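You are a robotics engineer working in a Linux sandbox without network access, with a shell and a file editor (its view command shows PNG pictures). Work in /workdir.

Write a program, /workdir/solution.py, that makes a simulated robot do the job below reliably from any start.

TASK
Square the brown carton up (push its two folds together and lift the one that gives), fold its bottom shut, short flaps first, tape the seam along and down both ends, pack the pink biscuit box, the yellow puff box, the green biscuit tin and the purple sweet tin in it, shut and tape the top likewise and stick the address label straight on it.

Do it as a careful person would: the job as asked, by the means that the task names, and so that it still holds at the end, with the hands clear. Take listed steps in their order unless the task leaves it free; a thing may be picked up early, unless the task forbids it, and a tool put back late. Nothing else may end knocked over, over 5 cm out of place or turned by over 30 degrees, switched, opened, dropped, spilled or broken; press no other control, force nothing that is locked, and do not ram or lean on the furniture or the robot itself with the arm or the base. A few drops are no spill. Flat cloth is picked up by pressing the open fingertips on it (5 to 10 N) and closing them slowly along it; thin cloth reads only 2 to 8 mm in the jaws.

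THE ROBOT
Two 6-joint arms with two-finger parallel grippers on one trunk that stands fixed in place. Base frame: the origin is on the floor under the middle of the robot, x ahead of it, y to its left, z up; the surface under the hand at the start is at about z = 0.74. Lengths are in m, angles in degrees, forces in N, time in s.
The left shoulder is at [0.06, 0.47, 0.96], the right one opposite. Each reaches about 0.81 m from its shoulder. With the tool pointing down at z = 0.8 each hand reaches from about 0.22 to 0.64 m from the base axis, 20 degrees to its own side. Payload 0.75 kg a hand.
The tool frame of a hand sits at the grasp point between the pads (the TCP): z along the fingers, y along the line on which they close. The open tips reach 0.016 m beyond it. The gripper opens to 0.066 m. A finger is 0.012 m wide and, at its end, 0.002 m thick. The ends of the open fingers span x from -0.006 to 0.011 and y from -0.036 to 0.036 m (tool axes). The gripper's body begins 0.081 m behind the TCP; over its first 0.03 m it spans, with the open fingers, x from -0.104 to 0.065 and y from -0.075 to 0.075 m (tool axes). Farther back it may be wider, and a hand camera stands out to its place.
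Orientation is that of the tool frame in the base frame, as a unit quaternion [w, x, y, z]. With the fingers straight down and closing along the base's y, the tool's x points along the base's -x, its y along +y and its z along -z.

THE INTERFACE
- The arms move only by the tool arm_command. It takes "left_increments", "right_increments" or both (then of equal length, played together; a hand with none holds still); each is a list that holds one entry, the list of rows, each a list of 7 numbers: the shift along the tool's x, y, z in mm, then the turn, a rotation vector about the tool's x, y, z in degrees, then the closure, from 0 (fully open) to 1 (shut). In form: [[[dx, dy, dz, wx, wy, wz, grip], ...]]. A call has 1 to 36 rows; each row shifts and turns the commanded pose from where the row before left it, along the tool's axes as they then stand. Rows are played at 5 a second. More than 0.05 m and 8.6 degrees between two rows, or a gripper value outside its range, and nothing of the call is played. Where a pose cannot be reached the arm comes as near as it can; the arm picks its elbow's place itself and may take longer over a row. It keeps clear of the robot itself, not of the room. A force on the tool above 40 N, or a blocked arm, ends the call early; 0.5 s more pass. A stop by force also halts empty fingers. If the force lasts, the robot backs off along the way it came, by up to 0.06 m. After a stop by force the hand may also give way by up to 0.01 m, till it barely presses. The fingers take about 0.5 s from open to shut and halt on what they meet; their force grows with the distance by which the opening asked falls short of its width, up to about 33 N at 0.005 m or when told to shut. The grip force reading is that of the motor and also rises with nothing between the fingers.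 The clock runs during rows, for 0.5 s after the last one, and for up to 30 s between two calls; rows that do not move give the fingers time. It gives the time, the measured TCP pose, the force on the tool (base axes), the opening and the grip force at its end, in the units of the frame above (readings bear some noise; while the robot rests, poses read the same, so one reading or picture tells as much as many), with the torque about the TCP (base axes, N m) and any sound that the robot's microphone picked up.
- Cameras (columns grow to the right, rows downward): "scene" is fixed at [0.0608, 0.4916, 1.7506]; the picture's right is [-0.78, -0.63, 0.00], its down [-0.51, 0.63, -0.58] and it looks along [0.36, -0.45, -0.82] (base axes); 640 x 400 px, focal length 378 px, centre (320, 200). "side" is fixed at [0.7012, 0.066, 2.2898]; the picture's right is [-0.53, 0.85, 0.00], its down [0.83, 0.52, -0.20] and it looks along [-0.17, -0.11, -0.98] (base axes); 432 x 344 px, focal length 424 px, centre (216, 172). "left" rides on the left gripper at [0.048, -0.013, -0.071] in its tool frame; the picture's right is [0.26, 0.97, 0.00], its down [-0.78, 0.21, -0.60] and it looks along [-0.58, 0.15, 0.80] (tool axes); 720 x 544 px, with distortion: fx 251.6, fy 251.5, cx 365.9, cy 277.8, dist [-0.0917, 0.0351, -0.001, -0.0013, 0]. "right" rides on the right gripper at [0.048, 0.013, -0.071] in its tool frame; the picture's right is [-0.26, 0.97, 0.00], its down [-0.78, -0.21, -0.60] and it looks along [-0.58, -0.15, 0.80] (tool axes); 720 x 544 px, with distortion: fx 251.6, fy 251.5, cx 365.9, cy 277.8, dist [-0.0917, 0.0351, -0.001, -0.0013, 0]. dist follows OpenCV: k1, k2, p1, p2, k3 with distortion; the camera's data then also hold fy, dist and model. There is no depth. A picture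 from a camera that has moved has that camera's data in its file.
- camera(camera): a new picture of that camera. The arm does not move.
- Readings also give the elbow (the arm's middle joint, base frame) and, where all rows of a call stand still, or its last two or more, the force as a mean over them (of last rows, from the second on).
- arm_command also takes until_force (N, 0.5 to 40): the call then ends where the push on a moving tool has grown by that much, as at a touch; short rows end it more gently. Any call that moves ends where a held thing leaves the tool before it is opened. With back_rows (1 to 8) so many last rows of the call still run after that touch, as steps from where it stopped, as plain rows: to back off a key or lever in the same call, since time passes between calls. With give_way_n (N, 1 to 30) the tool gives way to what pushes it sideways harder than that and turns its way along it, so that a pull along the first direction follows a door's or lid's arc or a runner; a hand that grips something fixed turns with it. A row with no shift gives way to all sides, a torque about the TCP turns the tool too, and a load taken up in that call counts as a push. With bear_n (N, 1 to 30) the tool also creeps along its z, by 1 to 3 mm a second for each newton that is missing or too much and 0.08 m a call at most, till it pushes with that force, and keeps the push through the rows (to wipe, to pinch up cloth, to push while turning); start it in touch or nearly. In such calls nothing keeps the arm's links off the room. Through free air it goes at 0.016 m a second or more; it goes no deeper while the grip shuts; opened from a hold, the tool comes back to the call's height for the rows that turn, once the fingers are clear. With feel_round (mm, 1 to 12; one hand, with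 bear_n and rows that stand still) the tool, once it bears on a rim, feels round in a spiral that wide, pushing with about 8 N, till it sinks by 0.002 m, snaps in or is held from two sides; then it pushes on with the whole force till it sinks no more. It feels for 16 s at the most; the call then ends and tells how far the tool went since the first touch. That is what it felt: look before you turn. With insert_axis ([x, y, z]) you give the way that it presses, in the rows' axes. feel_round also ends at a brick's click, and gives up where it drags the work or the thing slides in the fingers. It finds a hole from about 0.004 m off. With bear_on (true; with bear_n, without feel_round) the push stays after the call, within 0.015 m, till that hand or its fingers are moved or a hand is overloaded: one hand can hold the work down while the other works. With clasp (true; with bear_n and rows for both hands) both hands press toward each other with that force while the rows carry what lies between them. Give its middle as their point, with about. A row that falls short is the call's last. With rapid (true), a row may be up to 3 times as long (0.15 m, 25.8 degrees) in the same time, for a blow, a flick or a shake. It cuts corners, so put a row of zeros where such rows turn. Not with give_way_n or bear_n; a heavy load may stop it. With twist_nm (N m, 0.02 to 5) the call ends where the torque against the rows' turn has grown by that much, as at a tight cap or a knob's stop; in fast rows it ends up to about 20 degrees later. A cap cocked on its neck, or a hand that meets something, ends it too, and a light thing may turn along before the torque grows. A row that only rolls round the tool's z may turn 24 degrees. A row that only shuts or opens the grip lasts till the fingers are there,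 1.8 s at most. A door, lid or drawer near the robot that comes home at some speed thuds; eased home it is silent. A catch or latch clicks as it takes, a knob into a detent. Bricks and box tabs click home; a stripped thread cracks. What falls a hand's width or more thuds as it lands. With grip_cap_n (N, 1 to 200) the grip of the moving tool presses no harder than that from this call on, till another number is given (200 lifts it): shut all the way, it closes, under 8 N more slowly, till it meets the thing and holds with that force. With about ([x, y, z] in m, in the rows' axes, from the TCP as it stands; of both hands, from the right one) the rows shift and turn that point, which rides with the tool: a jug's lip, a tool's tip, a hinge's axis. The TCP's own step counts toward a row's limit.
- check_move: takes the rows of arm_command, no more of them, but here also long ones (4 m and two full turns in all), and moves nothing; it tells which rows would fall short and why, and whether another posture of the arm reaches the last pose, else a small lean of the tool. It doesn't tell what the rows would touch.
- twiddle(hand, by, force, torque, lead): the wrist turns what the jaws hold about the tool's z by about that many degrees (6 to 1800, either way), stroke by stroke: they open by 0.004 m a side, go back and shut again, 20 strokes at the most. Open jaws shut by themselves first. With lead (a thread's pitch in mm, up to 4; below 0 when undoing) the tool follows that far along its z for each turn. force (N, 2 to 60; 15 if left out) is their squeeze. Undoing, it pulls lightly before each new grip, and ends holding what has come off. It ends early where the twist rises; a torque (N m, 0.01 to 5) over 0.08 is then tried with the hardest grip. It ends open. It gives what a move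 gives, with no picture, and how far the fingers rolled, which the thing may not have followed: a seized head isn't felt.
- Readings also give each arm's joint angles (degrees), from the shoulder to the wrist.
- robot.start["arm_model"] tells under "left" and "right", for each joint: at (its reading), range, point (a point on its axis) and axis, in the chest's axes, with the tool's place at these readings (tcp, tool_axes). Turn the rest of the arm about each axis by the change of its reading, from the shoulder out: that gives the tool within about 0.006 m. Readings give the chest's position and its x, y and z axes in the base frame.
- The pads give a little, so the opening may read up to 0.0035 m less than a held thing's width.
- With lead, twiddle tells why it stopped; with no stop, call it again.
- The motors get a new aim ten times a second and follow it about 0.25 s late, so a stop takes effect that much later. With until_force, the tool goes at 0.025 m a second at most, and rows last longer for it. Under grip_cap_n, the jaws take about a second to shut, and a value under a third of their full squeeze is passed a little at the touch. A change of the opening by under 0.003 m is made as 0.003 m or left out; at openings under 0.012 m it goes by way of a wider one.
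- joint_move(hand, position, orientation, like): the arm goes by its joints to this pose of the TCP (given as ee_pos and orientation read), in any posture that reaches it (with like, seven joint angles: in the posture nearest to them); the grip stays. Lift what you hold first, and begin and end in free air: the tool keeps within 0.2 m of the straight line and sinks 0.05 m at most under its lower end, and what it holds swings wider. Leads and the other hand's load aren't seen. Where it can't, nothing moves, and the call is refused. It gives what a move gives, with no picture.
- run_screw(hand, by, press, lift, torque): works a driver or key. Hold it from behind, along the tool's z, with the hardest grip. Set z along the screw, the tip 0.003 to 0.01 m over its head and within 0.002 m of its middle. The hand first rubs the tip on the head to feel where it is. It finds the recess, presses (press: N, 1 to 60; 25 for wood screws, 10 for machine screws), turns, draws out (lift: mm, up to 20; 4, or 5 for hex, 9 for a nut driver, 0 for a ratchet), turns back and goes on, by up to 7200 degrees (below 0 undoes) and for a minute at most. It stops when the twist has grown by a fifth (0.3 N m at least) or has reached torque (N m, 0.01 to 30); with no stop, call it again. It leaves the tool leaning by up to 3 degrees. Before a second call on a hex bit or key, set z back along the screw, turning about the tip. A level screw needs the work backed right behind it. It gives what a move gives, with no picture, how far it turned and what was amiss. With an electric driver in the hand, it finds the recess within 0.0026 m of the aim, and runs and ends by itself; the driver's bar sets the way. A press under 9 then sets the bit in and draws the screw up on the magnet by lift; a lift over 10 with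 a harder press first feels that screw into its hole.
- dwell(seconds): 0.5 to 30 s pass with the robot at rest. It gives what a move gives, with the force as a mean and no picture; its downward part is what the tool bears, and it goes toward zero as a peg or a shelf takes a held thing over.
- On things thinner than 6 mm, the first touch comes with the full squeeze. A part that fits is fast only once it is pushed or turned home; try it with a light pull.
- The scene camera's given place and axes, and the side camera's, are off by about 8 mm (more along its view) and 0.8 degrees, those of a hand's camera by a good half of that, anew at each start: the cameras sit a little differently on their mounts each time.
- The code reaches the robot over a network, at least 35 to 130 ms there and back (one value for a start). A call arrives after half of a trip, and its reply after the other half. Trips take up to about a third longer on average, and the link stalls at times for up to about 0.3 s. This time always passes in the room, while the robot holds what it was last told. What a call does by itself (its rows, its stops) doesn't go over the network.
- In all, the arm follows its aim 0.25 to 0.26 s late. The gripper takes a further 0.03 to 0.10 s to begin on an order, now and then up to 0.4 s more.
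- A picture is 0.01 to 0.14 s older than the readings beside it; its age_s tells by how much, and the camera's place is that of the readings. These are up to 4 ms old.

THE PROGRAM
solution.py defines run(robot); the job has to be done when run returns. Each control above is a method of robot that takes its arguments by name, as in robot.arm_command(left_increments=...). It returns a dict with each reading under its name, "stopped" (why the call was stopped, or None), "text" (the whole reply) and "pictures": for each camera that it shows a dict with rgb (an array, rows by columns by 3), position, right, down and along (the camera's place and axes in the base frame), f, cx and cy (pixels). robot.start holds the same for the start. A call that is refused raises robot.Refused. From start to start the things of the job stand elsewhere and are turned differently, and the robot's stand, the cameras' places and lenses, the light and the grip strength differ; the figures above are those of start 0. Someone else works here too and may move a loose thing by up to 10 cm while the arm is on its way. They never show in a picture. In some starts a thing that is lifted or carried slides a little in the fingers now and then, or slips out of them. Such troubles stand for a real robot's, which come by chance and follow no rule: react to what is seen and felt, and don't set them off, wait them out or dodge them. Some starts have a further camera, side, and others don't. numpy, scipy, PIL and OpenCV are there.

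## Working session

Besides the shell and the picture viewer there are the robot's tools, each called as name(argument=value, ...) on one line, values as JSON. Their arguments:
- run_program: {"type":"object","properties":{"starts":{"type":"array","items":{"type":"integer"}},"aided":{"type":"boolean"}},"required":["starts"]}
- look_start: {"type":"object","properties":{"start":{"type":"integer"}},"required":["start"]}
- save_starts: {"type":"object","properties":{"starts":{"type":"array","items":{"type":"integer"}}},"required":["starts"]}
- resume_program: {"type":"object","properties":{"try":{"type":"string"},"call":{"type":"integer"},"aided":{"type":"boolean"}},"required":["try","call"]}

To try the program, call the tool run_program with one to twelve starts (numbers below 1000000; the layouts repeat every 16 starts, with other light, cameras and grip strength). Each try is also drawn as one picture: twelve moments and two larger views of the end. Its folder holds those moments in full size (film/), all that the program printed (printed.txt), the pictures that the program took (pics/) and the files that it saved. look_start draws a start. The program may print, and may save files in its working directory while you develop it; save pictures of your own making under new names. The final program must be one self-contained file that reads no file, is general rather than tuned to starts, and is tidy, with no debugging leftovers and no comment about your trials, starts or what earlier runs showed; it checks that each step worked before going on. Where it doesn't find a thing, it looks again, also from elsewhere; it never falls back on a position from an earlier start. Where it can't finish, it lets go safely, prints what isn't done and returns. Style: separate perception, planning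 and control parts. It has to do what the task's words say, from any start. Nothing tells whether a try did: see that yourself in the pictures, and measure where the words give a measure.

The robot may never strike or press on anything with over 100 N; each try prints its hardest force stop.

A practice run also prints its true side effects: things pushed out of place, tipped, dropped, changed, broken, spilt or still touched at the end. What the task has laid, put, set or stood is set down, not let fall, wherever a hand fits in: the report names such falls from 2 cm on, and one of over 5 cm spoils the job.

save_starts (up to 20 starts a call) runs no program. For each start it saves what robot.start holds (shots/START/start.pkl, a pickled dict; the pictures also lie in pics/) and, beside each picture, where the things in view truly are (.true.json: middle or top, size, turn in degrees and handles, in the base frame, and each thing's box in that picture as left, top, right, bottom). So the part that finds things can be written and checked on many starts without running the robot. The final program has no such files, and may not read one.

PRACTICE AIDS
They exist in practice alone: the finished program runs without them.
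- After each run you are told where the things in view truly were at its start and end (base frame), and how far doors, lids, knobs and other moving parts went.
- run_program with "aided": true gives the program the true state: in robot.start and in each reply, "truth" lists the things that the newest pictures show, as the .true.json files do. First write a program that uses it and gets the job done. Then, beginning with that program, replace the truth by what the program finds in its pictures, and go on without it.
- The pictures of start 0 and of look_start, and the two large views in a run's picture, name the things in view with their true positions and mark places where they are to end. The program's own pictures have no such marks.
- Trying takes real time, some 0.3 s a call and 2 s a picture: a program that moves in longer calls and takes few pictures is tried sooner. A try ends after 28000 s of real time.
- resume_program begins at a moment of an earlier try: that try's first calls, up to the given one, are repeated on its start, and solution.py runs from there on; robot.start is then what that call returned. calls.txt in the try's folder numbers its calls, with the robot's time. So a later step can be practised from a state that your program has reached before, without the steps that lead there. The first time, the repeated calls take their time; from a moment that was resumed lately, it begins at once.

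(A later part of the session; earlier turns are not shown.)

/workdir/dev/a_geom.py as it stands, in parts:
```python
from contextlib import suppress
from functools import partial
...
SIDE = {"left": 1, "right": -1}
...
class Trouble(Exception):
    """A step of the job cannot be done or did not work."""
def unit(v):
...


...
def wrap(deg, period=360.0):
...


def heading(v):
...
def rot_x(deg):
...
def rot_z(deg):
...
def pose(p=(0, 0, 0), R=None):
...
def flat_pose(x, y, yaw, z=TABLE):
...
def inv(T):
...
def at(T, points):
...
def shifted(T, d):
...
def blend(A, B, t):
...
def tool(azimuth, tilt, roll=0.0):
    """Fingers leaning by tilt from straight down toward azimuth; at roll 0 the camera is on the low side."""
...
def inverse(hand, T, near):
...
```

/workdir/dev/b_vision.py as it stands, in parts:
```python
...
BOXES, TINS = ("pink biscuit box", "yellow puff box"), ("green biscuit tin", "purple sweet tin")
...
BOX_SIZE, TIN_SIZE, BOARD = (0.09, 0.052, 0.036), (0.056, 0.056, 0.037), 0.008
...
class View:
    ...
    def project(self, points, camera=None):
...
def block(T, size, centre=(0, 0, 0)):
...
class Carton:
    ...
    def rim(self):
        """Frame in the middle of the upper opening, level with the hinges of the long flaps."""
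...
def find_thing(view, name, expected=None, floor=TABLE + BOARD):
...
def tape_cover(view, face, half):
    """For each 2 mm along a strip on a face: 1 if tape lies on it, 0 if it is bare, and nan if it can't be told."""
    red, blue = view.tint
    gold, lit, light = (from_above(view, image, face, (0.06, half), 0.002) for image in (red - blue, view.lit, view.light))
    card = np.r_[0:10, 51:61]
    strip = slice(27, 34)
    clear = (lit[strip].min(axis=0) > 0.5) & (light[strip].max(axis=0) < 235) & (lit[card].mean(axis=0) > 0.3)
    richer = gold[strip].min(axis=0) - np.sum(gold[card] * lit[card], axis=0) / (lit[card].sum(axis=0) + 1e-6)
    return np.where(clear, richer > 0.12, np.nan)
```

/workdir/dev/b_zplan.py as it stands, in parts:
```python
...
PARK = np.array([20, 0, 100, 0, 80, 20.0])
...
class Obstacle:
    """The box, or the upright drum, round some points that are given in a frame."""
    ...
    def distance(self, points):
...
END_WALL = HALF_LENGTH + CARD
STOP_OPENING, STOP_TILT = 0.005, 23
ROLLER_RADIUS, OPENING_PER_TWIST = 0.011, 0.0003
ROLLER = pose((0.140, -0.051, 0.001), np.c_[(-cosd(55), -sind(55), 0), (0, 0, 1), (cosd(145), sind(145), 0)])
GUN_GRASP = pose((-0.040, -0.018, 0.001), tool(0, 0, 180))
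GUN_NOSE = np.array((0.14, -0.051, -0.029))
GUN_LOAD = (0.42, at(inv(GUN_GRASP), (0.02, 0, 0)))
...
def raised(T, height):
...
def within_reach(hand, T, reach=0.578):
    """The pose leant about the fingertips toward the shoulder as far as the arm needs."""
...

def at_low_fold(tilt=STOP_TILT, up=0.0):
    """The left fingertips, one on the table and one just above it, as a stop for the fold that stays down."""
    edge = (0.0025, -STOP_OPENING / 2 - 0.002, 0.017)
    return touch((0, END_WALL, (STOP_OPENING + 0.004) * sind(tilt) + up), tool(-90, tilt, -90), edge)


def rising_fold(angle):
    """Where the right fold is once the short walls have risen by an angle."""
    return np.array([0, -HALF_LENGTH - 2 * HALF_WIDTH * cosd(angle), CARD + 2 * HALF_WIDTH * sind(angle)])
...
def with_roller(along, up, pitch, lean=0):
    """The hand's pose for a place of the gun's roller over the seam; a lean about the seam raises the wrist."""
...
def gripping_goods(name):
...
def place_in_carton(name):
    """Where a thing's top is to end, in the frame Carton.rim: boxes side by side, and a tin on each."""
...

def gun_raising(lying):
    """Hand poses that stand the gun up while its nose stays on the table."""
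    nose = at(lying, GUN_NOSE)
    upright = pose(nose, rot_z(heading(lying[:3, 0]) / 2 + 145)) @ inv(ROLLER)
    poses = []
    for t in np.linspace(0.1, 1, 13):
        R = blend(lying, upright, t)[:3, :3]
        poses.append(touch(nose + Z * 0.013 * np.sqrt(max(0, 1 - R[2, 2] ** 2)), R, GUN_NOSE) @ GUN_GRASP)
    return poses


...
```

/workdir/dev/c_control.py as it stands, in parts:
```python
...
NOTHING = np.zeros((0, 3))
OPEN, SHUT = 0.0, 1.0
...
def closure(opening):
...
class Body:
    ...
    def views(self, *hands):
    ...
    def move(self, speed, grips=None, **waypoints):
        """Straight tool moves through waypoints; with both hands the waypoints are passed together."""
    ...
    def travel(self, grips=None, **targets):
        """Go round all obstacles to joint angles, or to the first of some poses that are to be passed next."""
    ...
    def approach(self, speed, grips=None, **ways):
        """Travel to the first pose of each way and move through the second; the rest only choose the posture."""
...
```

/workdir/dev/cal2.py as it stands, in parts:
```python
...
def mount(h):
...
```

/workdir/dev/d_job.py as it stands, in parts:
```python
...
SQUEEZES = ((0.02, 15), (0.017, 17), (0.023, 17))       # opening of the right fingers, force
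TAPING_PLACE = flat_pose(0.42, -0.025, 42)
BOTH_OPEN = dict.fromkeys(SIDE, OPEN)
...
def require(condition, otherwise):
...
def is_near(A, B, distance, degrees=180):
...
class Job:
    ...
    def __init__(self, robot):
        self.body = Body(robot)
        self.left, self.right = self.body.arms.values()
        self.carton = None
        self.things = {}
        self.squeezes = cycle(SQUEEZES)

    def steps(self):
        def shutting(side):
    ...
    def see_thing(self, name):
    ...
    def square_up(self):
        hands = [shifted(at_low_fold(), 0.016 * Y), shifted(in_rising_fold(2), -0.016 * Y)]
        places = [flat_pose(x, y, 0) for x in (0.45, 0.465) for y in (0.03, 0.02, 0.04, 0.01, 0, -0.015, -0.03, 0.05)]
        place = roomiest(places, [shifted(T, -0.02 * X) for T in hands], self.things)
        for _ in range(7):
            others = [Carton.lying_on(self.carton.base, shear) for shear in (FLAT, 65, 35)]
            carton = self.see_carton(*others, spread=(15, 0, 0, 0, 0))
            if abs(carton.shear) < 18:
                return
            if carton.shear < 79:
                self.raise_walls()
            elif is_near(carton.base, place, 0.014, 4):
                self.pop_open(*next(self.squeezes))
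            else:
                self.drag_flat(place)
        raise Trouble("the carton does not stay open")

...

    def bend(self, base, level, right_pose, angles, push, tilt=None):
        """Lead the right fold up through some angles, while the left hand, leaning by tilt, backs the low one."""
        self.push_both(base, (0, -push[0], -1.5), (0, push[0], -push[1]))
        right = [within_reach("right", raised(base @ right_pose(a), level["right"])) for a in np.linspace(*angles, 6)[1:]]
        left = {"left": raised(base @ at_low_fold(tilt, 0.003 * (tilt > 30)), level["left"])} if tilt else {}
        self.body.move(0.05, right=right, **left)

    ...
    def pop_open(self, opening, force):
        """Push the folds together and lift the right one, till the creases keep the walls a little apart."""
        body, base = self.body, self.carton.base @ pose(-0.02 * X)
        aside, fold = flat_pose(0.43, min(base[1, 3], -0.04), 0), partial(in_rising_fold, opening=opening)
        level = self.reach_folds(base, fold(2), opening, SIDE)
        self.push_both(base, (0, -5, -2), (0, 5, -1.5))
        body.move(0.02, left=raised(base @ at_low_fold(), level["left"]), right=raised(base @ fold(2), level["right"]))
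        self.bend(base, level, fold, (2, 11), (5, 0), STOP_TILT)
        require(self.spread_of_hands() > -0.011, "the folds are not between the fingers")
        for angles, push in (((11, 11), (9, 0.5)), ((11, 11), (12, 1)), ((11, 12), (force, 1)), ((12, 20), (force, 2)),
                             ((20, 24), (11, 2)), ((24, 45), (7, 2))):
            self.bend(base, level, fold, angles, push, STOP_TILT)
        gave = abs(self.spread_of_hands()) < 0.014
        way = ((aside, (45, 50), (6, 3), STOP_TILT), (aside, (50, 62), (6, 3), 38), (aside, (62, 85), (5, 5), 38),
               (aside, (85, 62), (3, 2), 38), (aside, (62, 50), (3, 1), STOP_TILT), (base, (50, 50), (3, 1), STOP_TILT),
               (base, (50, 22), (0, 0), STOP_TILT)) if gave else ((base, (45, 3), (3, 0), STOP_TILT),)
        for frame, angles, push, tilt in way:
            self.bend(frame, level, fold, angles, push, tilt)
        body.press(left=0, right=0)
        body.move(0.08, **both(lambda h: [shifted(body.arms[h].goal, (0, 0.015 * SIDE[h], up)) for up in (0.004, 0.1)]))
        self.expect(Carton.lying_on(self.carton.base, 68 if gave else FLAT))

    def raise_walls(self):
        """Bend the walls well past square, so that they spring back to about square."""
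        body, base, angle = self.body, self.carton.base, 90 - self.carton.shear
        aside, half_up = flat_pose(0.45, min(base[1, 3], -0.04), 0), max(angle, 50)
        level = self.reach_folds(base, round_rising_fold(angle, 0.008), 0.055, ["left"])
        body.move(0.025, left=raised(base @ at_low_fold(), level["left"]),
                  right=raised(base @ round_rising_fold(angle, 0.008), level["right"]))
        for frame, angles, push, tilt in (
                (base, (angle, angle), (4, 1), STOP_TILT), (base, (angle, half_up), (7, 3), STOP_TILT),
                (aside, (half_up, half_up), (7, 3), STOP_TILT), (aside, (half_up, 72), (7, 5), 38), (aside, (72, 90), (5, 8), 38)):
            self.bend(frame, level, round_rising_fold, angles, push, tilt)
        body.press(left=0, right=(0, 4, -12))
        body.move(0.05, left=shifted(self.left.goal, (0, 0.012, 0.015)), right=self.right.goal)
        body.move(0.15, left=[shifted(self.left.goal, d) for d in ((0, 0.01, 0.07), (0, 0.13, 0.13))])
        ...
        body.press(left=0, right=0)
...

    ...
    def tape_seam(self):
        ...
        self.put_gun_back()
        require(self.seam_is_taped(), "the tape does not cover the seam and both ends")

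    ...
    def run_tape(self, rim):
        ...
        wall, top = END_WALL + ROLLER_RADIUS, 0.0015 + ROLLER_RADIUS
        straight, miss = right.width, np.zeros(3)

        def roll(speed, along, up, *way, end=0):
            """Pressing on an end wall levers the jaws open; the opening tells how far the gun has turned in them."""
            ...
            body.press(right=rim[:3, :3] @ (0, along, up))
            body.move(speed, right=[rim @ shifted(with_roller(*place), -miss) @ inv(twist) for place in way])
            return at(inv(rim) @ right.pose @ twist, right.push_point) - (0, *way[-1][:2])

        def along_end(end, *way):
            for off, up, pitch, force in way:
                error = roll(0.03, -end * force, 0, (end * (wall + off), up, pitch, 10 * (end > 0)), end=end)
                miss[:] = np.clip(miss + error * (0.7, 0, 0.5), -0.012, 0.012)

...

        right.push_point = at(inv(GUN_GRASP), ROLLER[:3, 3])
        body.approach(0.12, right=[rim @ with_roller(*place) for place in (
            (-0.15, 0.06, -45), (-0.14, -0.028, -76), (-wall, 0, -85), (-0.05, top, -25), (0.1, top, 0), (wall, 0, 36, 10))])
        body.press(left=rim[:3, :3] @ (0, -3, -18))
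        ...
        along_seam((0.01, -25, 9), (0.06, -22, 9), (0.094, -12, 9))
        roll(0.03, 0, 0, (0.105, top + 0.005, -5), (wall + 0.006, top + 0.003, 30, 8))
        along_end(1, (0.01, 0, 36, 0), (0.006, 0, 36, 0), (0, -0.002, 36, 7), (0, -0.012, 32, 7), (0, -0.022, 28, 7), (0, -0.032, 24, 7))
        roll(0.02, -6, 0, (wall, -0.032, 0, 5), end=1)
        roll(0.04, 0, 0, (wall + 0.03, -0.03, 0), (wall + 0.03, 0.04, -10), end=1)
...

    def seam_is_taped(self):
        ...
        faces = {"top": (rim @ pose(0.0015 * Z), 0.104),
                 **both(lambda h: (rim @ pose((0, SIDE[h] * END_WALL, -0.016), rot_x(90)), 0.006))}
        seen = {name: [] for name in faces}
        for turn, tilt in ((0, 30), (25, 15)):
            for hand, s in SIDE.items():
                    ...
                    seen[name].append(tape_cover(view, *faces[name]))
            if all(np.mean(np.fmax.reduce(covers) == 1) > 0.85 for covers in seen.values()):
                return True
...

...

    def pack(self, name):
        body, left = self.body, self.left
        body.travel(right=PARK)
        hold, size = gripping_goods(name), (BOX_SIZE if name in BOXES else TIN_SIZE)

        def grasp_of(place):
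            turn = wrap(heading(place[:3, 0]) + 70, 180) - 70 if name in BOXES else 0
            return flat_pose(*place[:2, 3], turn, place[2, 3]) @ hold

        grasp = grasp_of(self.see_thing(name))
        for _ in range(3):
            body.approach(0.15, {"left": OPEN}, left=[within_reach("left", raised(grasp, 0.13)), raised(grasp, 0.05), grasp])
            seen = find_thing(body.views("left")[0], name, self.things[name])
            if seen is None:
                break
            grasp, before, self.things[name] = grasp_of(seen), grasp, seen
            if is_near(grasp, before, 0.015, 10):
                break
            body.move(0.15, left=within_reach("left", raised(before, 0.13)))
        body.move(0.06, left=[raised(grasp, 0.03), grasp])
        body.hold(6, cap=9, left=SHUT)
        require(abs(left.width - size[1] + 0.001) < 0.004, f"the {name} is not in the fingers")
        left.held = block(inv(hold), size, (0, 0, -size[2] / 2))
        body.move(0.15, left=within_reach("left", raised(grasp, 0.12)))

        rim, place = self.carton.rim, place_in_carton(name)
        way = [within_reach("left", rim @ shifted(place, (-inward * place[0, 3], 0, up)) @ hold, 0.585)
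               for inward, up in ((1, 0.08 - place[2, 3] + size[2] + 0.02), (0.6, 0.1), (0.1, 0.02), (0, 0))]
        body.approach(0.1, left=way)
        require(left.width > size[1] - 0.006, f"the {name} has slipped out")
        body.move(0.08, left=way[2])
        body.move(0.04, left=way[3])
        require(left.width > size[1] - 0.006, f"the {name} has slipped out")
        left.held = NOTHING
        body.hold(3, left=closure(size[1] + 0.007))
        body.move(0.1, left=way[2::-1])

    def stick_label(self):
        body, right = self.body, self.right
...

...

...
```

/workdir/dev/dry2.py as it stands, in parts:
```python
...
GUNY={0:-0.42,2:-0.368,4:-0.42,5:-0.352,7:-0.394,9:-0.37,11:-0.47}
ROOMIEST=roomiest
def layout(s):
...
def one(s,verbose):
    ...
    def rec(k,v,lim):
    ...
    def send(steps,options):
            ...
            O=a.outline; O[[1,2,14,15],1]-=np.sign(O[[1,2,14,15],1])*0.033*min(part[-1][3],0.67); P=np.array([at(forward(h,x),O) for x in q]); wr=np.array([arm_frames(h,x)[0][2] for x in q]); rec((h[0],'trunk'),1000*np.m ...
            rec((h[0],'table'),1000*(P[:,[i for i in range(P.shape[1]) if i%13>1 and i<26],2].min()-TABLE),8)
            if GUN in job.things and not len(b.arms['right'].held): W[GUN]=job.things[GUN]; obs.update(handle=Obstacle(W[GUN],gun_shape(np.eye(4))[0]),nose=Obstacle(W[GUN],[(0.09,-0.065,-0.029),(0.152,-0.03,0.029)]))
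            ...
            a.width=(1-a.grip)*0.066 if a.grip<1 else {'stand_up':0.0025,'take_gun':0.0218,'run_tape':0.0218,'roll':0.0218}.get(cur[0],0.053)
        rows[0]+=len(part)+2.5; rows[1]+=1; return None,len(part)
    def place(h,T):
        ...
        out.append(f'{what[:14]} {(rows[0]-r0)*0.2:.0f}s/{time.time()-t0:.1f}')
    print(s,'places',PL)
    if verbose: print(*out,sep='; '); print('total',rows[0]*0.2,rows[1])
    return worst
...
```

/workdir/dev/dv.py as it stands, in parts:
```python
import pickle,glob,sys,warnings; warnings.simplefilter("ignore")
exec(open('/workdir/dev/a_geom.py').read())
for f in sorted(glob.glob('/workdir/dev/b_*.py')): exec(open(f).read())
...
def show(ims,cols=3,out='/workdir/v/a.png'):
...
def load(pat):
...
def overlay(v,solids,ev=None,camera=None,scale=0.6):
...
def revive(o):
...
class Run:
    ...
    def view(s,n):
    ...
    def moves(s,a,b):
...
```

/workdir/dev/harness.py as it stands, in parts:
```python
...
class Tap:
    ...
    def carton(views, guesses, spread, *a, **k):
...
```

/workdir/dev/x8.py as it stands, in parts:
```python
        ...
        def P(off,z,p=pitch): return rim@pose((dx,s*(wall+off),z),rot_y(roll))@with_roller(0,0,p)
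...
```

```bash
cd /workdir/dev; python3 - <<'E'
exec(open('dv.py').read())
for s in (12,13,14,15,24,25):
  R=Run(f'105_start{s}'); out=''
  for n,t,w,r,H in R.rec:
    if w and w[0]=='run_tape' and w[1]==1593:
        x=H['right']; P=at(x['pose'],(0.033,0.075,-0.081))*1000; e=x['q']-inverse('right',x['goal'],x['q'])
        out+=f" {P[0]:.0f},{P[2]:.0f} q2{e[1]:+.1f} F{x['F'][1]:.0f}|"
    if w and w[0]=='run_tape' and w[1]==1594: print(s,out); out=''
E
python3 - <<'E'
import pickle
s=pickle.load(open('/workdir/shots/15/start.pkl','rb')); print(s.keys()); print({k:v for k,v in s['arm_model'].items() if k not in('left','right')})
E
```

```text
12  161,932 q2+0.2 F-8| 161,933 q2+0.6 F10| 179,934 q2+0.2 F12| 183,938 q2+0.4 F11| 187,939 q2+0.7 F12| 191,939 q2+0.5 F12|
12  171,859 q2-0.0 F-9| 172,854 q2+0.7 F12| 191,865 q2+0.3 F13| 192,867 q2+0.1 F14| 192,867 q2+0.4 F14| 197,867 q2+0.4 F12|
13  156,936 q2+0.2 F-7| 156,935 q2+0.7 F9| 178,937 q2+0.5 F7| 180,939 q2+0.5 F11| 182,942 q2+0.5 F11| 189,940 q2+0.5 F12|
13  177,862 q2+0.5 F-7| 176,855 q2+1.4 F12| 200,861 q2+0.9 F12| 202,867 q2+0.6 F13| 202,866 q2+0.8 F13| 207,866 q2+0.7 F12|
14  153,935 q2+0.4 F-7| 154,933 q2+0.9 F8| 165,935 q2+1.0 F12| 169,939 q2+0.7 F13| 173,939 q2+0.8 F12| 178,940 q2+0.7 F11|
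14  176,863 q2-0.1 F-8| 175,860 q2+0.4 F8| 182,863 q2+0.4 F13| 187,866 q2+0.4 F13| 192,868 q2+0.4 F13| 197,867 q2+0.5 F11|
15  159,931 q2+0.6 F-6| 160,932 q2+1.0 F9| 170,934 q2+0.7 F12| 174,938 q2+0.8 F12| 179,939 q2+0.7 F12| 184,939 q2+0.8 F12|
15  180,859 q2+0.6 F-8| 179,851 q2+1.7 F14| 188,847 q2+2.7 F22| 192,839 q2+3.5 F25| 197,833 q2+4.0 F26| 203,828 q2+4.5 F26|
24  157,939 q2+0.1 F-6| 159,939 q2+0.6 F8| 170,935 q2+0.8 F12| 173,938 q2+0.8 F11| 178,940 q2+0.7 F12| 183,941 q2+0.6 F13|
24  176,865 q2+0.4 F-7| 176,863 q2+1.1 F9| 184,860 q2+1.0 F13| 188,865 q2+0.9 F13| 193,866 q2+1.0 F12| 198,867 q2+0.8 F11|
25  157,936 q2+0.5 F-7| 158,935 q2+1.1 F9| 172,936 q2+0.9 F13| 174,939 q2+0.9 F12| 178,940 q2+0.8 F12| 183,941 q2+0.6 F11|
25  179,864 q2-0.1 F-9| 177,860 q2+0.9 F12| 190,863 q2+0.6 F14| 192,867 q2+0.5 F14| 197,868 q2+0.3 F14| 201,868 q2+0.4 F12|
dict_keys(['stopped', 'text', 'clock', 'left_ee_pos', 'left_orientation', 'left_wrist_force', 'left_ft_torque', 'left_width', 'left_grip_force', 'left_joint angles', 'left_elbow', 'right_ee_pos', 'right_orientation', 'right_wrist_force', 'right_ft_torque', 'right_width', 'right_grip_force', 'right_joint angles', 'right_elbow', 'chest position', 'chest axes', 'pictures', 'arm_model'])
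{}
```

```bash
cd /workdir/dev; rm -f ../v/a.png; python3 - <<'E'
exec(open('dv.py').read())
R=Run('105_start24')
ims=[overlay(R.view(n),None,scale=0.75) for n in (545,548,551,554)]
R=Run('105_start12')
ims+=[overlay(R.view(n),None,scale=0.75) for n in (542,545)]
show(ims)
E
```

```text
(no output)
```

View /workdir/v/a.png

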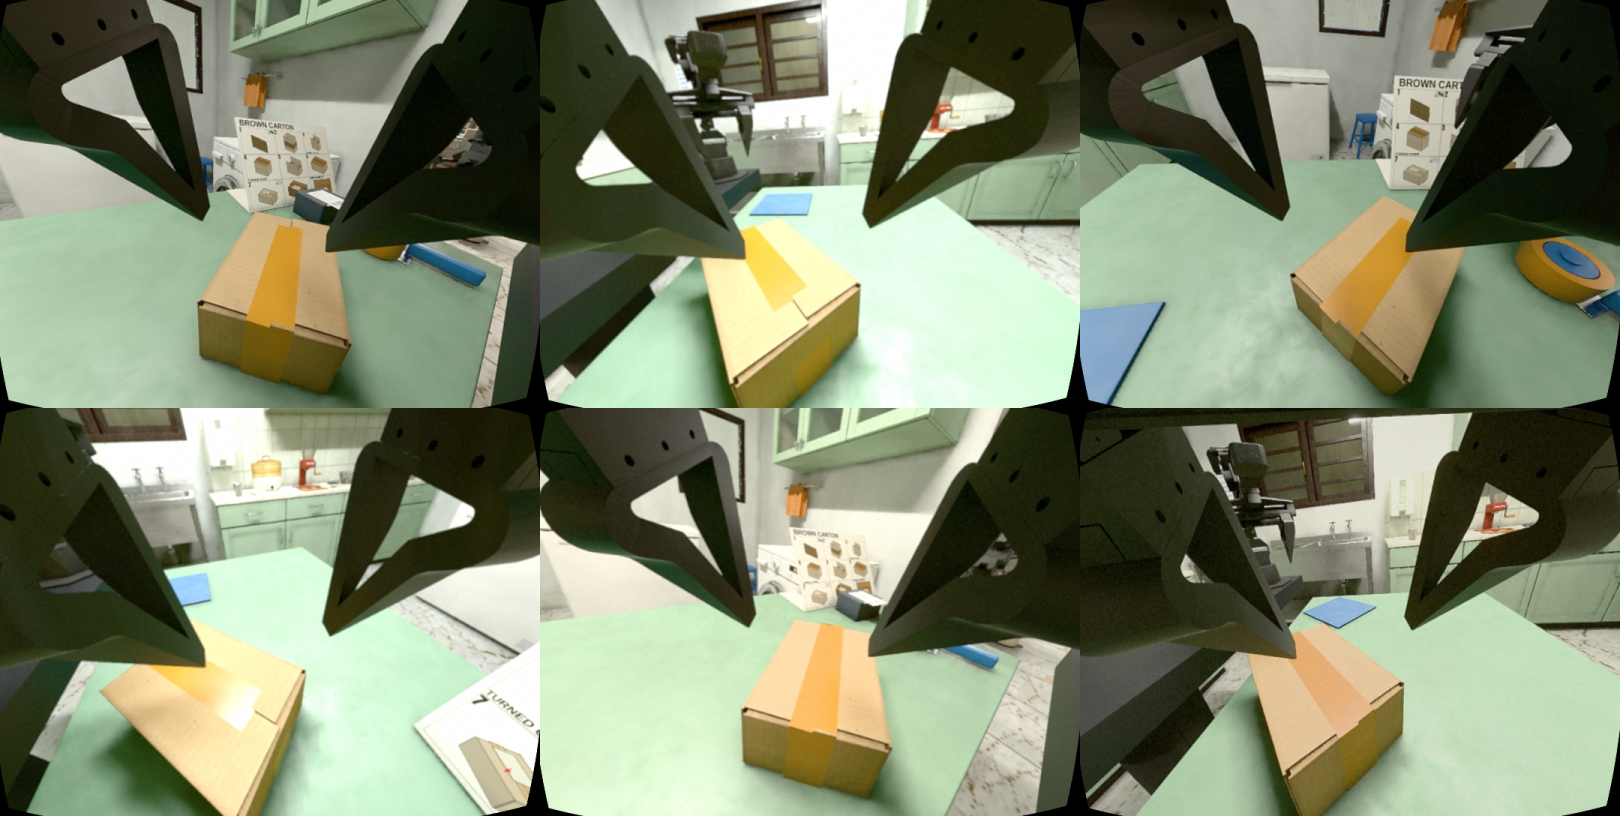

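```bash
cd /workdir/dev; python3 - <<'E'
exec(open('dv.py').read())
R=Run('105_start14')
for n,t,w,r,H in R.rec:
    if 131<=n<=144: print(n,w[1],*[f"| {h[0]} {x['pose'][:3,3]} e{((x['pose']-x['goal'])[:3,3]*1000).round().astype(int)} P{x['push'].round().astype(int)} F{x['F']}" for h,x in H.items()])
R=Run('105_start12')
for n,t,w,r,H in R.rec:
    if w and w[0]=='pop_open' and n<150 and n>138: print(n,w[1],*[f"| {h[0]} {x['pose'][:3,3]} e{((x['pose']-x['goal'])[:3,3]*1000).round().astype(int)} P{x['push'].round().astype(int)} F{x['F']}" for h,x in H.items()])
for s in (12,13,14,15,24,25):
    R=Run(f'105_start{s}'); L=open(R.d+'log.txt').read().split('\n')
    sts=[int(l.split('call')[1].split()[0]) for l in L if '> seam_is_taped' in l]
    for st in sts:
        c=revive(pickle.load(open(R.d+f'state_{st:03d}.pkl','rb'))[2]).carton; o=f'{s} {c.stance[:3]}'
        for n,h in ((st+3,'left'),(st+6,'right')):
            v=R.view(n); face=c.rim@pose((0,SIDE[h]*END_WALL,-0.04),rot_x(90)); r=tape_cover(v,face,0.04)[::-1]
            nrm=c.rim[:3,1]*SIDE[h]; d=unit(v.pose[:3,3]-face[:3,3])
            o+=f" {h[0]} cos{nrm@d:.2f} "+''.join('?' if np.isnan(x) else '#' if x else '.' for x in r)
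        print(o)
E
```

```text
131 1379 | l [0.426 0.169 0.763] e[ 0 -1  1] P[0 0 0] F[0.7, -0.6, 1.3] | r [ 0.44  -0.264  0.765] e[-1 -1  0] P[0 0 0] F[-1.1, 0.4, 3.1]
132 1379 | l [0.425 0.17  0.759] e[0 0 0] P[0 0 0] F[-1.7, 0.0, 1.9] | r [ 0.439 -0.263  0.763] e[-1  0  0] P[0 0 0] F[-1.4, 0.4, 3.8]
133 1379 | l [0.425 0.17  0.756] e[-1  0 -1] P[0 0 0] F[-1.7, 0.5, 2.2] | r [ 0.438 -0.262  0.76 ] e[-3  1  0] P[0 0 0] F[-2.9, -0.4, 3.7]
134 1379 | l [0.425 0.17  0.756] e[0 0 1] P[0 0 0] F[-3.1, 2.8, 5.9] | r [ 0.438 -0.262  0.759] e[-3  1  1] P[0 0 0] F[-4.0, -0.5, 7.5]
135 1379 | r [ 0.438 -0.262  0.759] e[-2  1  4] P[0 0 0] F[-6.9, -2.3, 13.4]
136 1393 | l [0.424 0.153 0.756] e[-2 -1  0] P[ 0 -5 -2] F[-6.0, 8.6, 6.4] | r [ 0.437 -0.244  0.759] e[-3  3  0] P[ 0  5 -2] F[-4.0, -5.8, 3.3]
137 1372 | l [0.424 0.153 0.756] e[-2 -1  0] P[ 0 -5 -2] F[-5.6, 9.7, 8.3] | r [ 0.438 -0.243  0.78 ] e[-2  2 -2] P[0 5 0] F[1.0, -3.8, -4.9]
138 1372 | l [0.424 0.153 0.756] e[-2 -1  0] P[ 0 -9 -2] F[-4.5, 14.7, 8.9] | r [ 0.438 -0.242  0.781] e[-3  3 -1] P[0 9 0] F[2.0, -7.1, -3.6]
139 1372 | l [0.424 0.154 0.756] e[-2  0  0] P[  0 -12  -2] F[-6.1, 16.3, 10.9] | r [ 0.437 -0.241  0.781] e[-3  4 -1] P[ 0 12 -1] F[3.0, -9.8, -2.0]
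140 1372 | l [0.424 0.154 0.756] e[-2  0  0] P[  1 -15  -2] F[-5.4, 20.3, 11.6] | r [ 0.437 -0.239  0.784] e[-3  5 -1] P[-1 15 -1] F[3.6, -11.3, -2.2]
141 1372 | l [0.424 0.154 0.756] e[-2  0  0] P[  1 -15  -2] F[-4.6, 20.9, 11.8] | r [ 0.436 -0.234  0.802] e[-4  4 -3] P[-1 15 -2] F[0.6, -12.8, -1.2]
142 1372 | l [0.424 0.153 0.756] e[-2 -1  0] P[  0 -11  -2] F[-6.3, 15.7, 6.6] | r [ 0.436 -0.231  0.812] e[-3  3 -3] P[ 0 11 -2] F[1.2, -8.8, -2.1]
143 1372 | l [0.424 0.153 0.756] e[-2 -1  0] P[ 0 -7 -2] F[-3.2, 10.4, 9.6] | r [ 0.438 -0.201  0.86 ] e[-1  3  0] P[ 0  7 -2] F[0.8, -5.2, -0.3]
144 1372 | l [0.428 0.143 0.756] e[0 0 0] P[ 0 -6 -2] F[1.1, 0.4, 1.8] | r [ 0.435 -0.22   0.859] e[0 0 0] P[ 0  6 -3] F[-4.6, -3.0, 0.3]
12 bot l cos0.47 ##############################........... r cos0.38 ###########################..............
12 upr l cos0.47 ######################################### r cos0.42 .########################################
13 bot l cos0.47 #############################............ r cos0.37 ..###########################............
13 upr l cos0.47 ######################################### r cos0.42 ....#####################################
14 bot l cos0.47 #############################............ r cos0.36 ###########################..............
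14 upr l cos0.47 ######################################### r cos0.40 ..#######################################
15 bot l cos0.47 ##########################............... r cos0.38 #############################............
24 bot l cos0.46 ############################............. r cos0.37 ###############################..........
24 upr l cos0.46 ######################################### r cos0.40 .................########################
25 bot l cos0.45 ###############################.......... r cos0.38 ############################.............
25 upr l cos0.45 .######################################## r cos0.42 ..#######################################
```

```bash
cd /workdir/dev; python3 - <<'E'
exec(open('dv.py').read())
import os
for d in sorted(glob.glob('/workdir/runs/*_start*/')):
    if not os.path.exists(d+'rec.pkl') or int(d.split('/')[-2][:3])<80: continue
    try: rec,vs=pickle.load(open(d+'rec.pkl','rb'))
    except Exception as e: continue
    if len(vs)<40: continue
    last={}; out=[]
    for v in vs:
        for n,t in v['truth'].items():
            if n in BOXES+TINS+('blue tape gun','address label','order board','label feeder') or (n=='brown carton' and v['n']<105):
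                c=np.array(t['centre'])
                if n in last and np.linalg.norm(c-last[n])>0.012 and not (n in BOXES+TINS and abs(c[1])<0.12) and n!='address label': out.append(f"{n[:6]}@{v['n']} {(1000*(c-last[n])).round().astype(int)}")
                last[n]=c
    print(d.split('/')[-2],len(vs),*out)
E
```

```text
091_start0 68
091_start1 98
091_start3 43
091_start4 72
091_start5 42
091_start9 76 purple@399 [111 -42  10]
096_start10 94
096_start11 92 yellow@354 [59 -1  0]
096_start3 92
096_start4 109
096_start5 96 blue t@313 [ -4 -20   0]
096_start6 91
096_start7 68
096_start8 101
105_start12 92
105_start13 90
105_start14 91 yellow@382 [-56 -19   0]
105_start15 86 green @395 [-2 62  0]
105_start24 94
105_start25 90
```

```bash
cd /workdir/dev; W=200 ./lg 091_start9 | sed -n '/== 13/,$p' | head -40; python3 - <<'E'
exec(open('dv.py').read())
R=Run('091_start9'); R.moves(383,400)
E
cat ../runs/091_start9/printed.txt | tail -5; ls ../runs/091_start9/ | grep -v state
```

```text
== 13 pack the purple sweet tin
 > pack purple sweet tin call 373 t=599
 thing 377 purple sweet tin (([0.318, 0.355, 0.785]), 0) true [0.316, 0.354, 0.766] yaw 173.0 tilt 0
 thing 381 purple sweet tin (([0.317, 0.354, 0.785]), 0) true [0.316, 0.354, 0.766] yaw 173.0 tilt 0
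 ! 385 616.4 heard: thud | stopped in row 13 (left hand): the held thing left the tool
 TROUBLE 385 stopped in row 13 (left hand): the held thing left the tool
 385 l p [0.384 0.24 1.205] err [0. 0. 0.] F [-0.1, -0.6, 0.4] w 0.0311
 385 r p [ 0.396 -0.349 1.006] err [ 1.6 -1. -1.5] F [-0.4, -0.5, 0.3] w 0.0661
 > let_go call 385 t=616
 > park call 393 t=626
== 13 pack the purple sweet tin
 > pack purple sweet tin call 395 t=629
 thing 399 purple sweet tin None true [0.427, 0.312, 0.776] yaw -160.0 tilt 88
 thing 402 purple sweet tin None true [0.427, 0.312, 0.776] yaw -160.0 tilt 88
 thing 405 purple sweet tin None true [0.427, 0.312, 0.776] yaw -160.0 tilt 88
 TROUBLE 405 the purple sweet tin is not seen [('pack', 1677), ('see_thing', 1305)]
 405 l p [0.271 0.411 1.03 ] err [0.7 0.2 0.9] F [2.7, 0.0, 1.8] w 0.0661
 405 r p [ 0.395 -0.35 1.007] err [ 1. -1.3 -0.7] F [2.6, 1.0, 0.5] w 0.0661
 > let_go call 405 t=639
 > park call 413 t=648
== 13 pack the purple sweet tin
gave up
end 414 650.2 mid [ 0.368 -0.016 0.79 ] yaw 4.0 tilt 90 bbf~90 btf=-34 fbf~90 ftf~-33 lbf~90 lw=88 rbf=90 
383 611 ('pack', 1688)  | l [0.319 0.355 0.784] e[-1  1 -2] P[0 0 0] w0.0543
384 612 ('pack', 1691)  | l [0.319 0.355 0.904] e[-1  1 -2] P[0 0 0] w0.0543
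385 616 ('pack', 1696) stopped in row 13 (left hand): the held thing left the tool; the commanded pose is now the measured one | l [0.384 0.24  1.205] e[0 0 0] P[0 0 0] w0.0311
386 618 ('let_go', 1757)  | l [0.385 0.239 1.204] e[ 1  0 -1] P[0 0 0] w0.0451
387 619 ('let_go', 1760)  | l [0.385 0.24  1.232] e[ 1  1 -3] P[0 0 0] w0.0451
388 620 ('let_go', 1760)  | l [0.384 0.239 1.282] e[ 0  0 -2] P[0 0 0] w0.0451
389 621 ('let_go', 1760)  | l [0.382 0.242 1.34 ] e[ 1  1 -2] P[0 0 0] w0.0451
390 622 ('let_go', 1757)  | r [ 0.396 -0.349  1.006] e[ 2 -1 -1] P[0 0 0] w0.0661
391 623 ('let_go', 1760)  | r [ 0.393 -0.35   1.035] e[-1 -1 -3] P[0 0 0] w0.0661
392 624 ('let_go', 1760)  | r [ 0.393 -0.35   1.084] e[-1 -1 -4] P[0 0 0] w0.0661
393 626 ('let_go', 1760)  | r [ 0.393 -0.35   1.146] e[-1 -1 -2] P[0 0 0] w0.0661
395 629 ('park', 1746)  | l [0.395 0.348 1.009] e[1 0 1] P[0 0 0] w0.0661 | r [ 0.396 -0.35   1.007] e[ 2 -1 -1] P[0 0 0] w0.0661
396 630 ('pack', 1670)  | r [ 0.396 -0.35   1.007] e[ 2 -1 -1] P[0 0 0] w0.0661
397 631 ('look', 1295)  | l [0.311 0.367 0.962] e[2 0 1] P[0 0 0] w0.0661
398 632 ('look', 1296)  | l [0.309 0.368 0.96 ] e[1 0 0] P[0 0 0] w0.0661
400 634 ('look', 1295)  | l [0.253 0.318 1.027] e[ 0  0 -2] P[0 0 0] w0.0661
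Trouble in trying to pack the purple sweet tin: stopped in row 13 (left hand): the held thing left the tool; the commanded pose is now the measured one
Trouble in trying to pack the purple sweet tin: the purple sweet tin is not seen
calls.txt
film
film.png
log.txt
pics
printed.txt
rec.pkl
solution.py
```

```bash
cd /workdir/dev; rm -f ../v/a.png; python3 - <<'E'
exec(open('dv.py').read())
R=Run('091_start9')
def crop(v,c,half=70,sc=2.6):
    im=overlay(v,None,scale=1); u=v.project(np.array([c]))[0]; u=np.array([719,543])-u
    M=np.array([[sc,0,-sc*(u[0]-half)],[0,sc,-sc*(u[1]-half)]]); return cv2.warpAffine(np.ascontiguousarray(im),M,(int(2*half*sc),)*2,flags=cv2.INTER_CUBIC)
ims=[crop(R.view(n),(0.427,0.312,0.776)) for n in (399,402,405)]
n0=[n for n in R.vs if 60<n<112 and R.vs[n]['hand']=='left']
ims+=[crop(R.view(n),(0.38,0.39,0.77),100,1.82) for n in n0[-1:]]
for s in (14,15,13):
    R=Run(f'105_start{s}'); ns=[n for n in R.vs if 330<n<420 and R.vs[n]['hand']=='left']
    t=R.vs[ns[3]]['truth']; 
    for n in ns:
        v=R.view(n)
        if v.pose[1,3]>0.25: ims.append(crop(v,t['order board']['centre'],110,1.65)); break
ims.append(overlay(R.view(ns[-2]),None,scale=0.5))
show(ims,4)
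E
```

```text
(no output)
```

View /workdir/v/a.png

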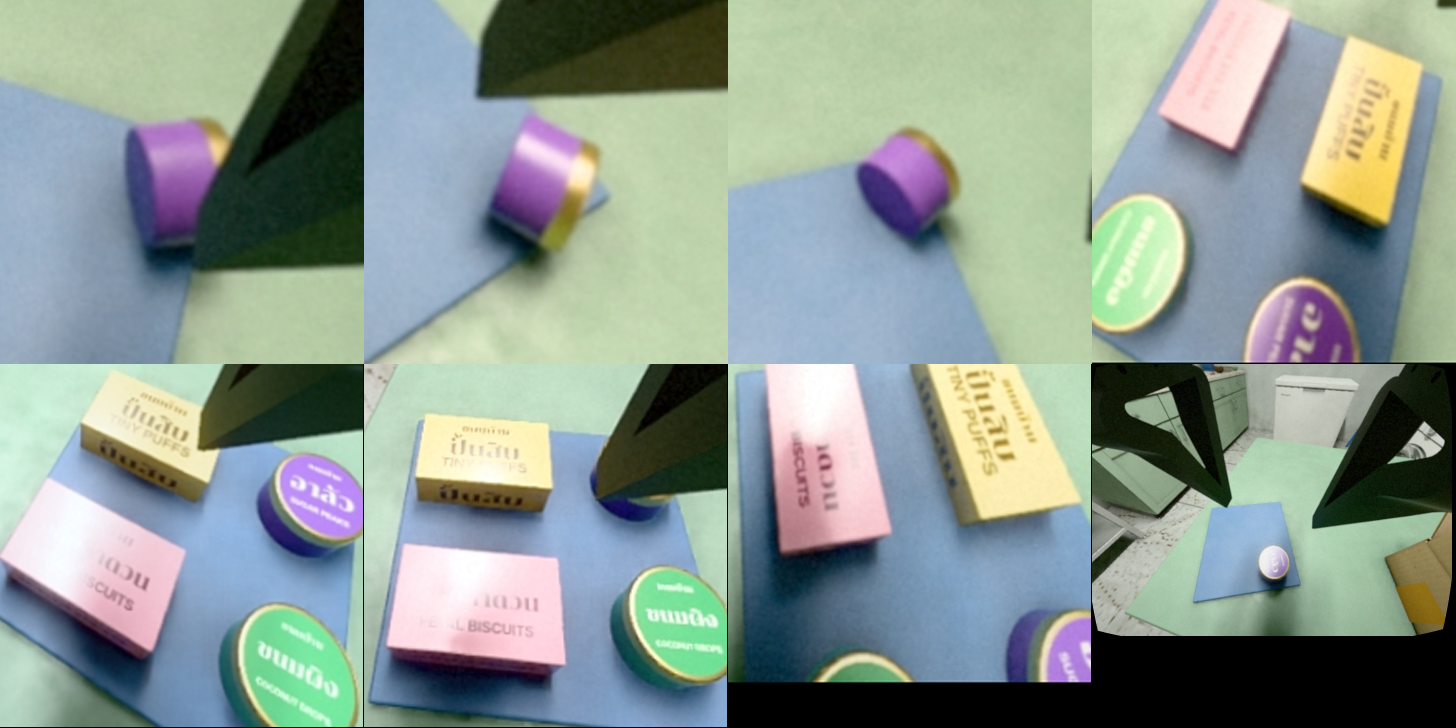

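```bash
cd /workdir/dev; python3 - <<'E'
import re
def sub(f,a,b,n=1):
    s=open(f).read(); assert s.count(a)>=1,(f,a); assert n==0 or s.count(a)==n,(f,a,s.count(a)); open(f,'w').write(s.replace(a,b))
# pop: skim the table while sliding aside
sub('d_job.py','''    def bend(self, base, level, right_pose, angles, push, tilt=None):
        """Lead the right fold up through some angles, while the left hand, leaning by tilt, backs the low one."""''','''    def bend(self, base, level, right_pose, angles, push, backing=None):
        """Lead the right fold up through some angles, while the left hand backs the low one."""''')
sub('d_job.py','''        left = {"left": raised(base @ at_low_fold(tilt, 0.003 * (tilt > 30)), level["left"])} if tilt else {}''','''        left = {} if backing is None else {"left": raised(base @ backing, level["left"])}''')
sub('d_job.py','''        way = ((aside, (45, 50), (6, 3), STOP_TILT), (aside, (50, 62), (6, 3), 38), (aside, (62, 85), (5, 5), 38),
               (aside, (85, 62), (3, 2), 38), (aside, (62, 50), (3, 1), STOP_TILT), (base, (50, 50), (3, 1), STOP_TILT),
               (base, (50, 22), (0, 0), STOP_TILT)) if gave else ((base, (45, 3), (3, 0), STOP_TILT),)
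        for frame, angles, push, tilt in way:
            self.bend(frame, level, fold, angles, push, tilt)''','''        way = ((base, (45, 48), (6, 3), SKIMMING), (aside, (48, 50), (6, 3), SKIMMING), (aside, (50, 62), (6, 3), LEANING),
               (aside, (62, 85), (5, 5), LEANING), (aside, (85, 62), (3, 2), LEANING), (aside, (62, 50), (3, 1), SKIMMING),
               (base, (50, 50), (3, 1), SKIMMING), (base, (50, 22), (0, 0), PLANTED))
        for frame, *stage in way if gave else [(base, (45, 3), (3, 0), PLANTED)]:
            self.bend(frame, level, fold, *stage)''')
sub('d_job.py','''        for frame, angles, push, tilt in (
                (base, (angle, angle), (4, 1), STOP_TILT), (base, (angle, half_up), (7, 3), STOP_TILT),
                (aside, (half_up, half_up), (7, 3), STOP_TILT), (aside, (half_up, 72), (7, 5), 38), (aside, (72, 90), (5, 8), 38)):
            self.bend(frame, level, round_rising_fold, angles, push, tilt)''','''        for frame, *stage in ((base, (angle, angle), (4, 1), PLANTED), (base, (angle, half_up), (7, 3), PLANTED),
                              (base, (half_up, half_up), (7, 3), SKIMMING), (aside, (half_up, half_up), (7, 3), SKIMMING),
                              (aside, (half_up, 72), (7, 5), LEANING), (aside, (72, 90), (5, 8), LEANING)):
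            self.bend(frame, level, round_rising_fold, *stage)''')
sub('d_job.py',', STOP_TILT)',', PLANTED)',0)
sub('d_job.py','at_low_fold()','PLANTED',0)
sub('b_zplan.py','STOP_OPENING, STOP_TILT = 0.005, 23','STOP_OPENING = 0.005')
sub('b_zplan.py','def at_low_fold(tilt=STOP_TILT, up=0.0):','def at_low_fold(tilt, up):')
sub('b_zplan.py','''tool(-90, tilt, -90), edge)
''','''tool(-90, tilt, -90), edge)


PLANTED, SKIMMING, LEANING = at_low_fold(23, 0), at_low_fold(23, 0.002), at_low_fold(38, 0.003)
''')
# taping
sub('b_zplan.py','ROLLER = pose((0.140, -0.051, 0.001)','ROLLER = pose((0.140, -0.051, -0.003)')
sub('d_job.py','''        straight, miss = right.width, np.zeros(3)
''','''        lane = rim @ pose((self.lanes[0], 0, 0)) @ GUN_DROOP
        straight, miss = right.width, np.zeros(3)
''')
sub('d_job.py','body.move(speed, right=[rim @ shifted(with_roller(*place), -miss) @ inv(twist) for place in way])','body.move(speed, right=[lane @ shifted(with_roller(*place), -miss) @ inv(twist) for place in way])')
sub('d_job.py','return at(inv(rim) @ right.pose @ twist, right.push_point)','return at(inv(lane) @ right.pose @ twist, right.push_point)')
sub('d_job.py','(end * (wall + off), up, pitch, 10 * (end > 0))','(end * (wall + off), up, pitch, 17 * (end > 0))')
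sub('d_job.py','body.approach(0.12, right=[rim @ with_roller(*place) for place in (','body.approach(0.12, right=[lane @ with_roller(*place) for place in (')
sub('d_job.py','(wall, 0, 36, 10))])','(wall, 0, 35, 17))])')
sub('d_job.py','''(wall + 0.006, top + 0.003, 30, 8))
        along_end(1, (0.01, 0, 36, 0), (0.006, 0, 36, 0), (0, -0.002, 36, 7), (0, -0.012, 32, 7), (0, -0.022, 28, 7), (0, -0.032, 24, 7))
        roll(0.02, -6, 0, (wall, -0.032, 0, 5), end=1)''','''(wall + 0.006, top + 0.006, 28, 13))
        along_end(1, (0.01, 0.005, 33, 0), (0.006, 0.005, 33, 0), (0, 0, 35, 7), (0, -0.01, 32, 7), (0, -0.02, 28, 7),
                  (0, -0.03, 24, 7))
        roll(0.02, -6, 0, (wall, -0.03, 0, 8), end=1)''')
sub('b_zplan.py','GUN_NOSE = ','GUN_DROOP = pose((-0.001, 0, 0), rot_z(-1.3))       # makes up for how the gun hangs in the fingers along a seam\nGUN_NOSE = ')
sub('d_job.py','''        require(self.seam_is_taped(), "the tape does not cover the seam and both ends")''','''        if not self.seam_is_taped():
            self.lanes.rotate(-1)
            raise Trouble("the tape does not cover the seam and both ends")''')
sub('d_job.py','''        self.squeezes = cycle(SQUEEZES)
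''','''        self.squeezes = cycle(SQUEEZES)
        self.lanes = deque(LANES)
''')
sub('d_job.py','TAPING_PLACE = ','LANES = (0.0, -0.007, 0.007)                            # how far beside the seam the roller aims\nTAPING_PLACE = ')
sub('a_geom.py','from contextlib','from collections import deque\nfrom contextlib')
sub('d_job.py','''(rim @ pose((0, SIDE[h] * END_WALL, -0.016), rot_x(90)), 0.006))}''','''(rim @ pose((0, SIDE[h] * END_WALL, -0.022), rot_x(-90 * SIDE[h])), 0.011))}''')
sub('d_job.py','''        for turn, tilt in ((0, 30), (25, 15)):''','''        for turn, tilt in ((0, 30), (-15, 42), (20, 36)):''')
sub('d_job.py','np.fmax.reduce(covers) == 1) > 0.85','np.fmax.reduce(covers) == 1) > 0.95')
sub('b_vision.py','''    return np.where(clear, richer > 0.12, np.nan)''','''    faces_camera = unit(at(inv(face), view.pose[:3, 3]))[2] > 0.2
    return np.where(clear & faces_camera, richer > 0.12, np.nan)''')
# carry low and straight
s=open('d_job.py').read(); a=s.index('    def pack(self, name):'); b=s.index('    def stick_label')
s=s[:a]+'''    def pack(self, name):
        body, left = self.body, self.left
        body.travel(right=PARK)
        hold, size = gripping_goods(name), (BOX_SIZE if name in BOXES else TIN_SIZE)
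        rim, place = self.carton.rim, place_in_carton(name)
        way_in = [within_reach("left", rim @ shifted(place, (-inward * place[0, 3], 0, up)) @ hold, 0.585)
                  for inward, up in ((1, 0.1 - place[2, 3] + size[2]), (0.6, 0.1), (0.1, 0.02), (0, 0))]

        def grasp_of(place):
            turn = wrap(heading(place[:3, 0]) + 70, 180) - 70 if name in BOXES else 0
            return flat_pose(*place[:2, 3], turn, place[2, 3]) @ hold

        grasp = grasp_of(self.see_thing(name))
        for _ in range(3):
            body.approach(0.15, {"left": OPEN}, left=[
                within_reach("left", raised(grasp, 0.13)), raised(grasp, 0.05), grasp, *carrying(grasp, way_in[0]), *way_in])
            seen = find_thing(body.views("left")[0], name, self.things[name])
            if seen is None:
                break
            grasp, before, self.things[name] = grasp_of(seen), grasp, seen
            if is_near(grasp, before, 0.015, 10):
                break
            body.move(0.15, left=within_reach("left", raised(before, 0.13)))
        body.move(0.06, left=[raised(grasp, 0.03), grasp])
        body.hold(6, cap=9, left=SHUT)
        require(abs(left.width - size[1] + 0.001) < 0.004, f"the {name} is not in the fingers")
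        left.held = block(inv(hold), size, (0, 0, -size[2] / 2))
        body.move(0.13, left=[*carrying(grasp, way_in[0]), *way_in[:2]])
        require(left.width > size[1] - 0.006, f"the {name} has slipped out")
        body.move(0.08, left=way_in[2])
        body.move(0.04, left=way_in[3])
        require(left.width > size[1] - 0.006, f"the {name} has slipped out")
        left.held = NOTHING
        body.hold(3, left=closure(size[1] + 0.007))
        body.move(0.1, left=way_in[2::-1])

'''+s[b:]
open('d_job.py','w').write(s)
sub('b_zplan.py','def gun_raising(lying):','''def carrying(grasp, over_carton):
    """The left hand's way from a grasp toward the carton: low over the other goods, and up before the flaps."""
    before_flaps = blend(grasp, over_carton, max(0, 1 - 0.19 / np.linalg.norm((over_carton - grasp)[:2, 3])))
    before_flaps[2, 3] = over_carton[2, 3]
    return [within_reach("left", T) for T in (raised(grasp, 0.055), before_flaps)]


def gun_raising(lying):''')
sub('dry2.py',"""            rec((h[0],'table')""","""            rec((h[0],'platform'),1000*np.maximum(P[...,0]-0.195,P[...,2]-0.855).min(),30)
            if cur[0]=='pack' and len(a.held): rec((h[0],'flaps'),1000*min(Obstacle(job.carton.rim,[(-0.075,0.108,-0.09),(0.075,0.116,0.072)]).distance(P).min(),9),12)
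            rec((h[0],'table')""")
sub('dry2.py',"        rows[0]+=len(part)","        if cur[0]=='seam_is_taped' or (cur[0]=='look' and 'seam_is_taped' in fn):\n            for h in steps:\n                c=at(inv(job.carton.rim),at(b.arms[h].goal,b.arms[h].mount[:3,3]))-(0,SIDE[h]*END_WALL,-0.022); COS.add((h,round(SIDE[h]*unit(c)[1],2)))\n        rows[0]+=len(part)")
sub('dry2.py',"ROOMIEST=roomiest","ROOMIEST=roomiest; COS=set()")
sub('dry2.py',"    print(s,'places',PL)\n","")
open('dry2.py','a').write("print(sorted(COS))\n")
E
grep -n STOP_TILT *.py | head -3; ./mk 'TRIES=3; ROLLER_LOG=True'; python3 dry2.py 0 5 8 9 11 14 15 2>&1 | cut -c1-260 | tail -30
```

```text
stand_up l platform {0: 18, 5: 18, 8: 18, 9: 18, 11: 18} 7
stand_up r platform {0: 18, 5: 18, 8: 18, 9: 18, 11: 18} 7
take_gun r platform {5: -37, 8: -37, 9: -37, 11: -37, 0: 13} 5
take_gun r feeder {0: 6} 1
put_gun_back r platform {5: -37, 8: -37, 9: -37, 11: -37, 0: 13} 5
put_gun_back r room {14: 3, 15: 3, 0: 4, 8: 4, 11: 4} 7
run_tape r platform {0: 16, 5: 16, 8: 16, 9: 16, 11: 16} 7
stick_label r nose {0: 4} 1
turn_over l green  {5: 5} 1
turn_over l platform {5: -9, 8: 27} 2
turn_over r roll {5: 7} 1
spread_flaps l platform {5: 30, 8: 30} 2
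run_tape r feeder {9: -2, 5: 3} 2
drag_flat l platform {8: 24} 1
pack l platform {8: 13} 1
run_tape r leafle {8: 4} 1
drag_flat r platform {9: 17} 1
take_gun r room {14: 4, 15: 5} 2
[('left', np.float64(0.5)), ('right', np.float64(0.44)), ('right', np.float64(0.45))]
```

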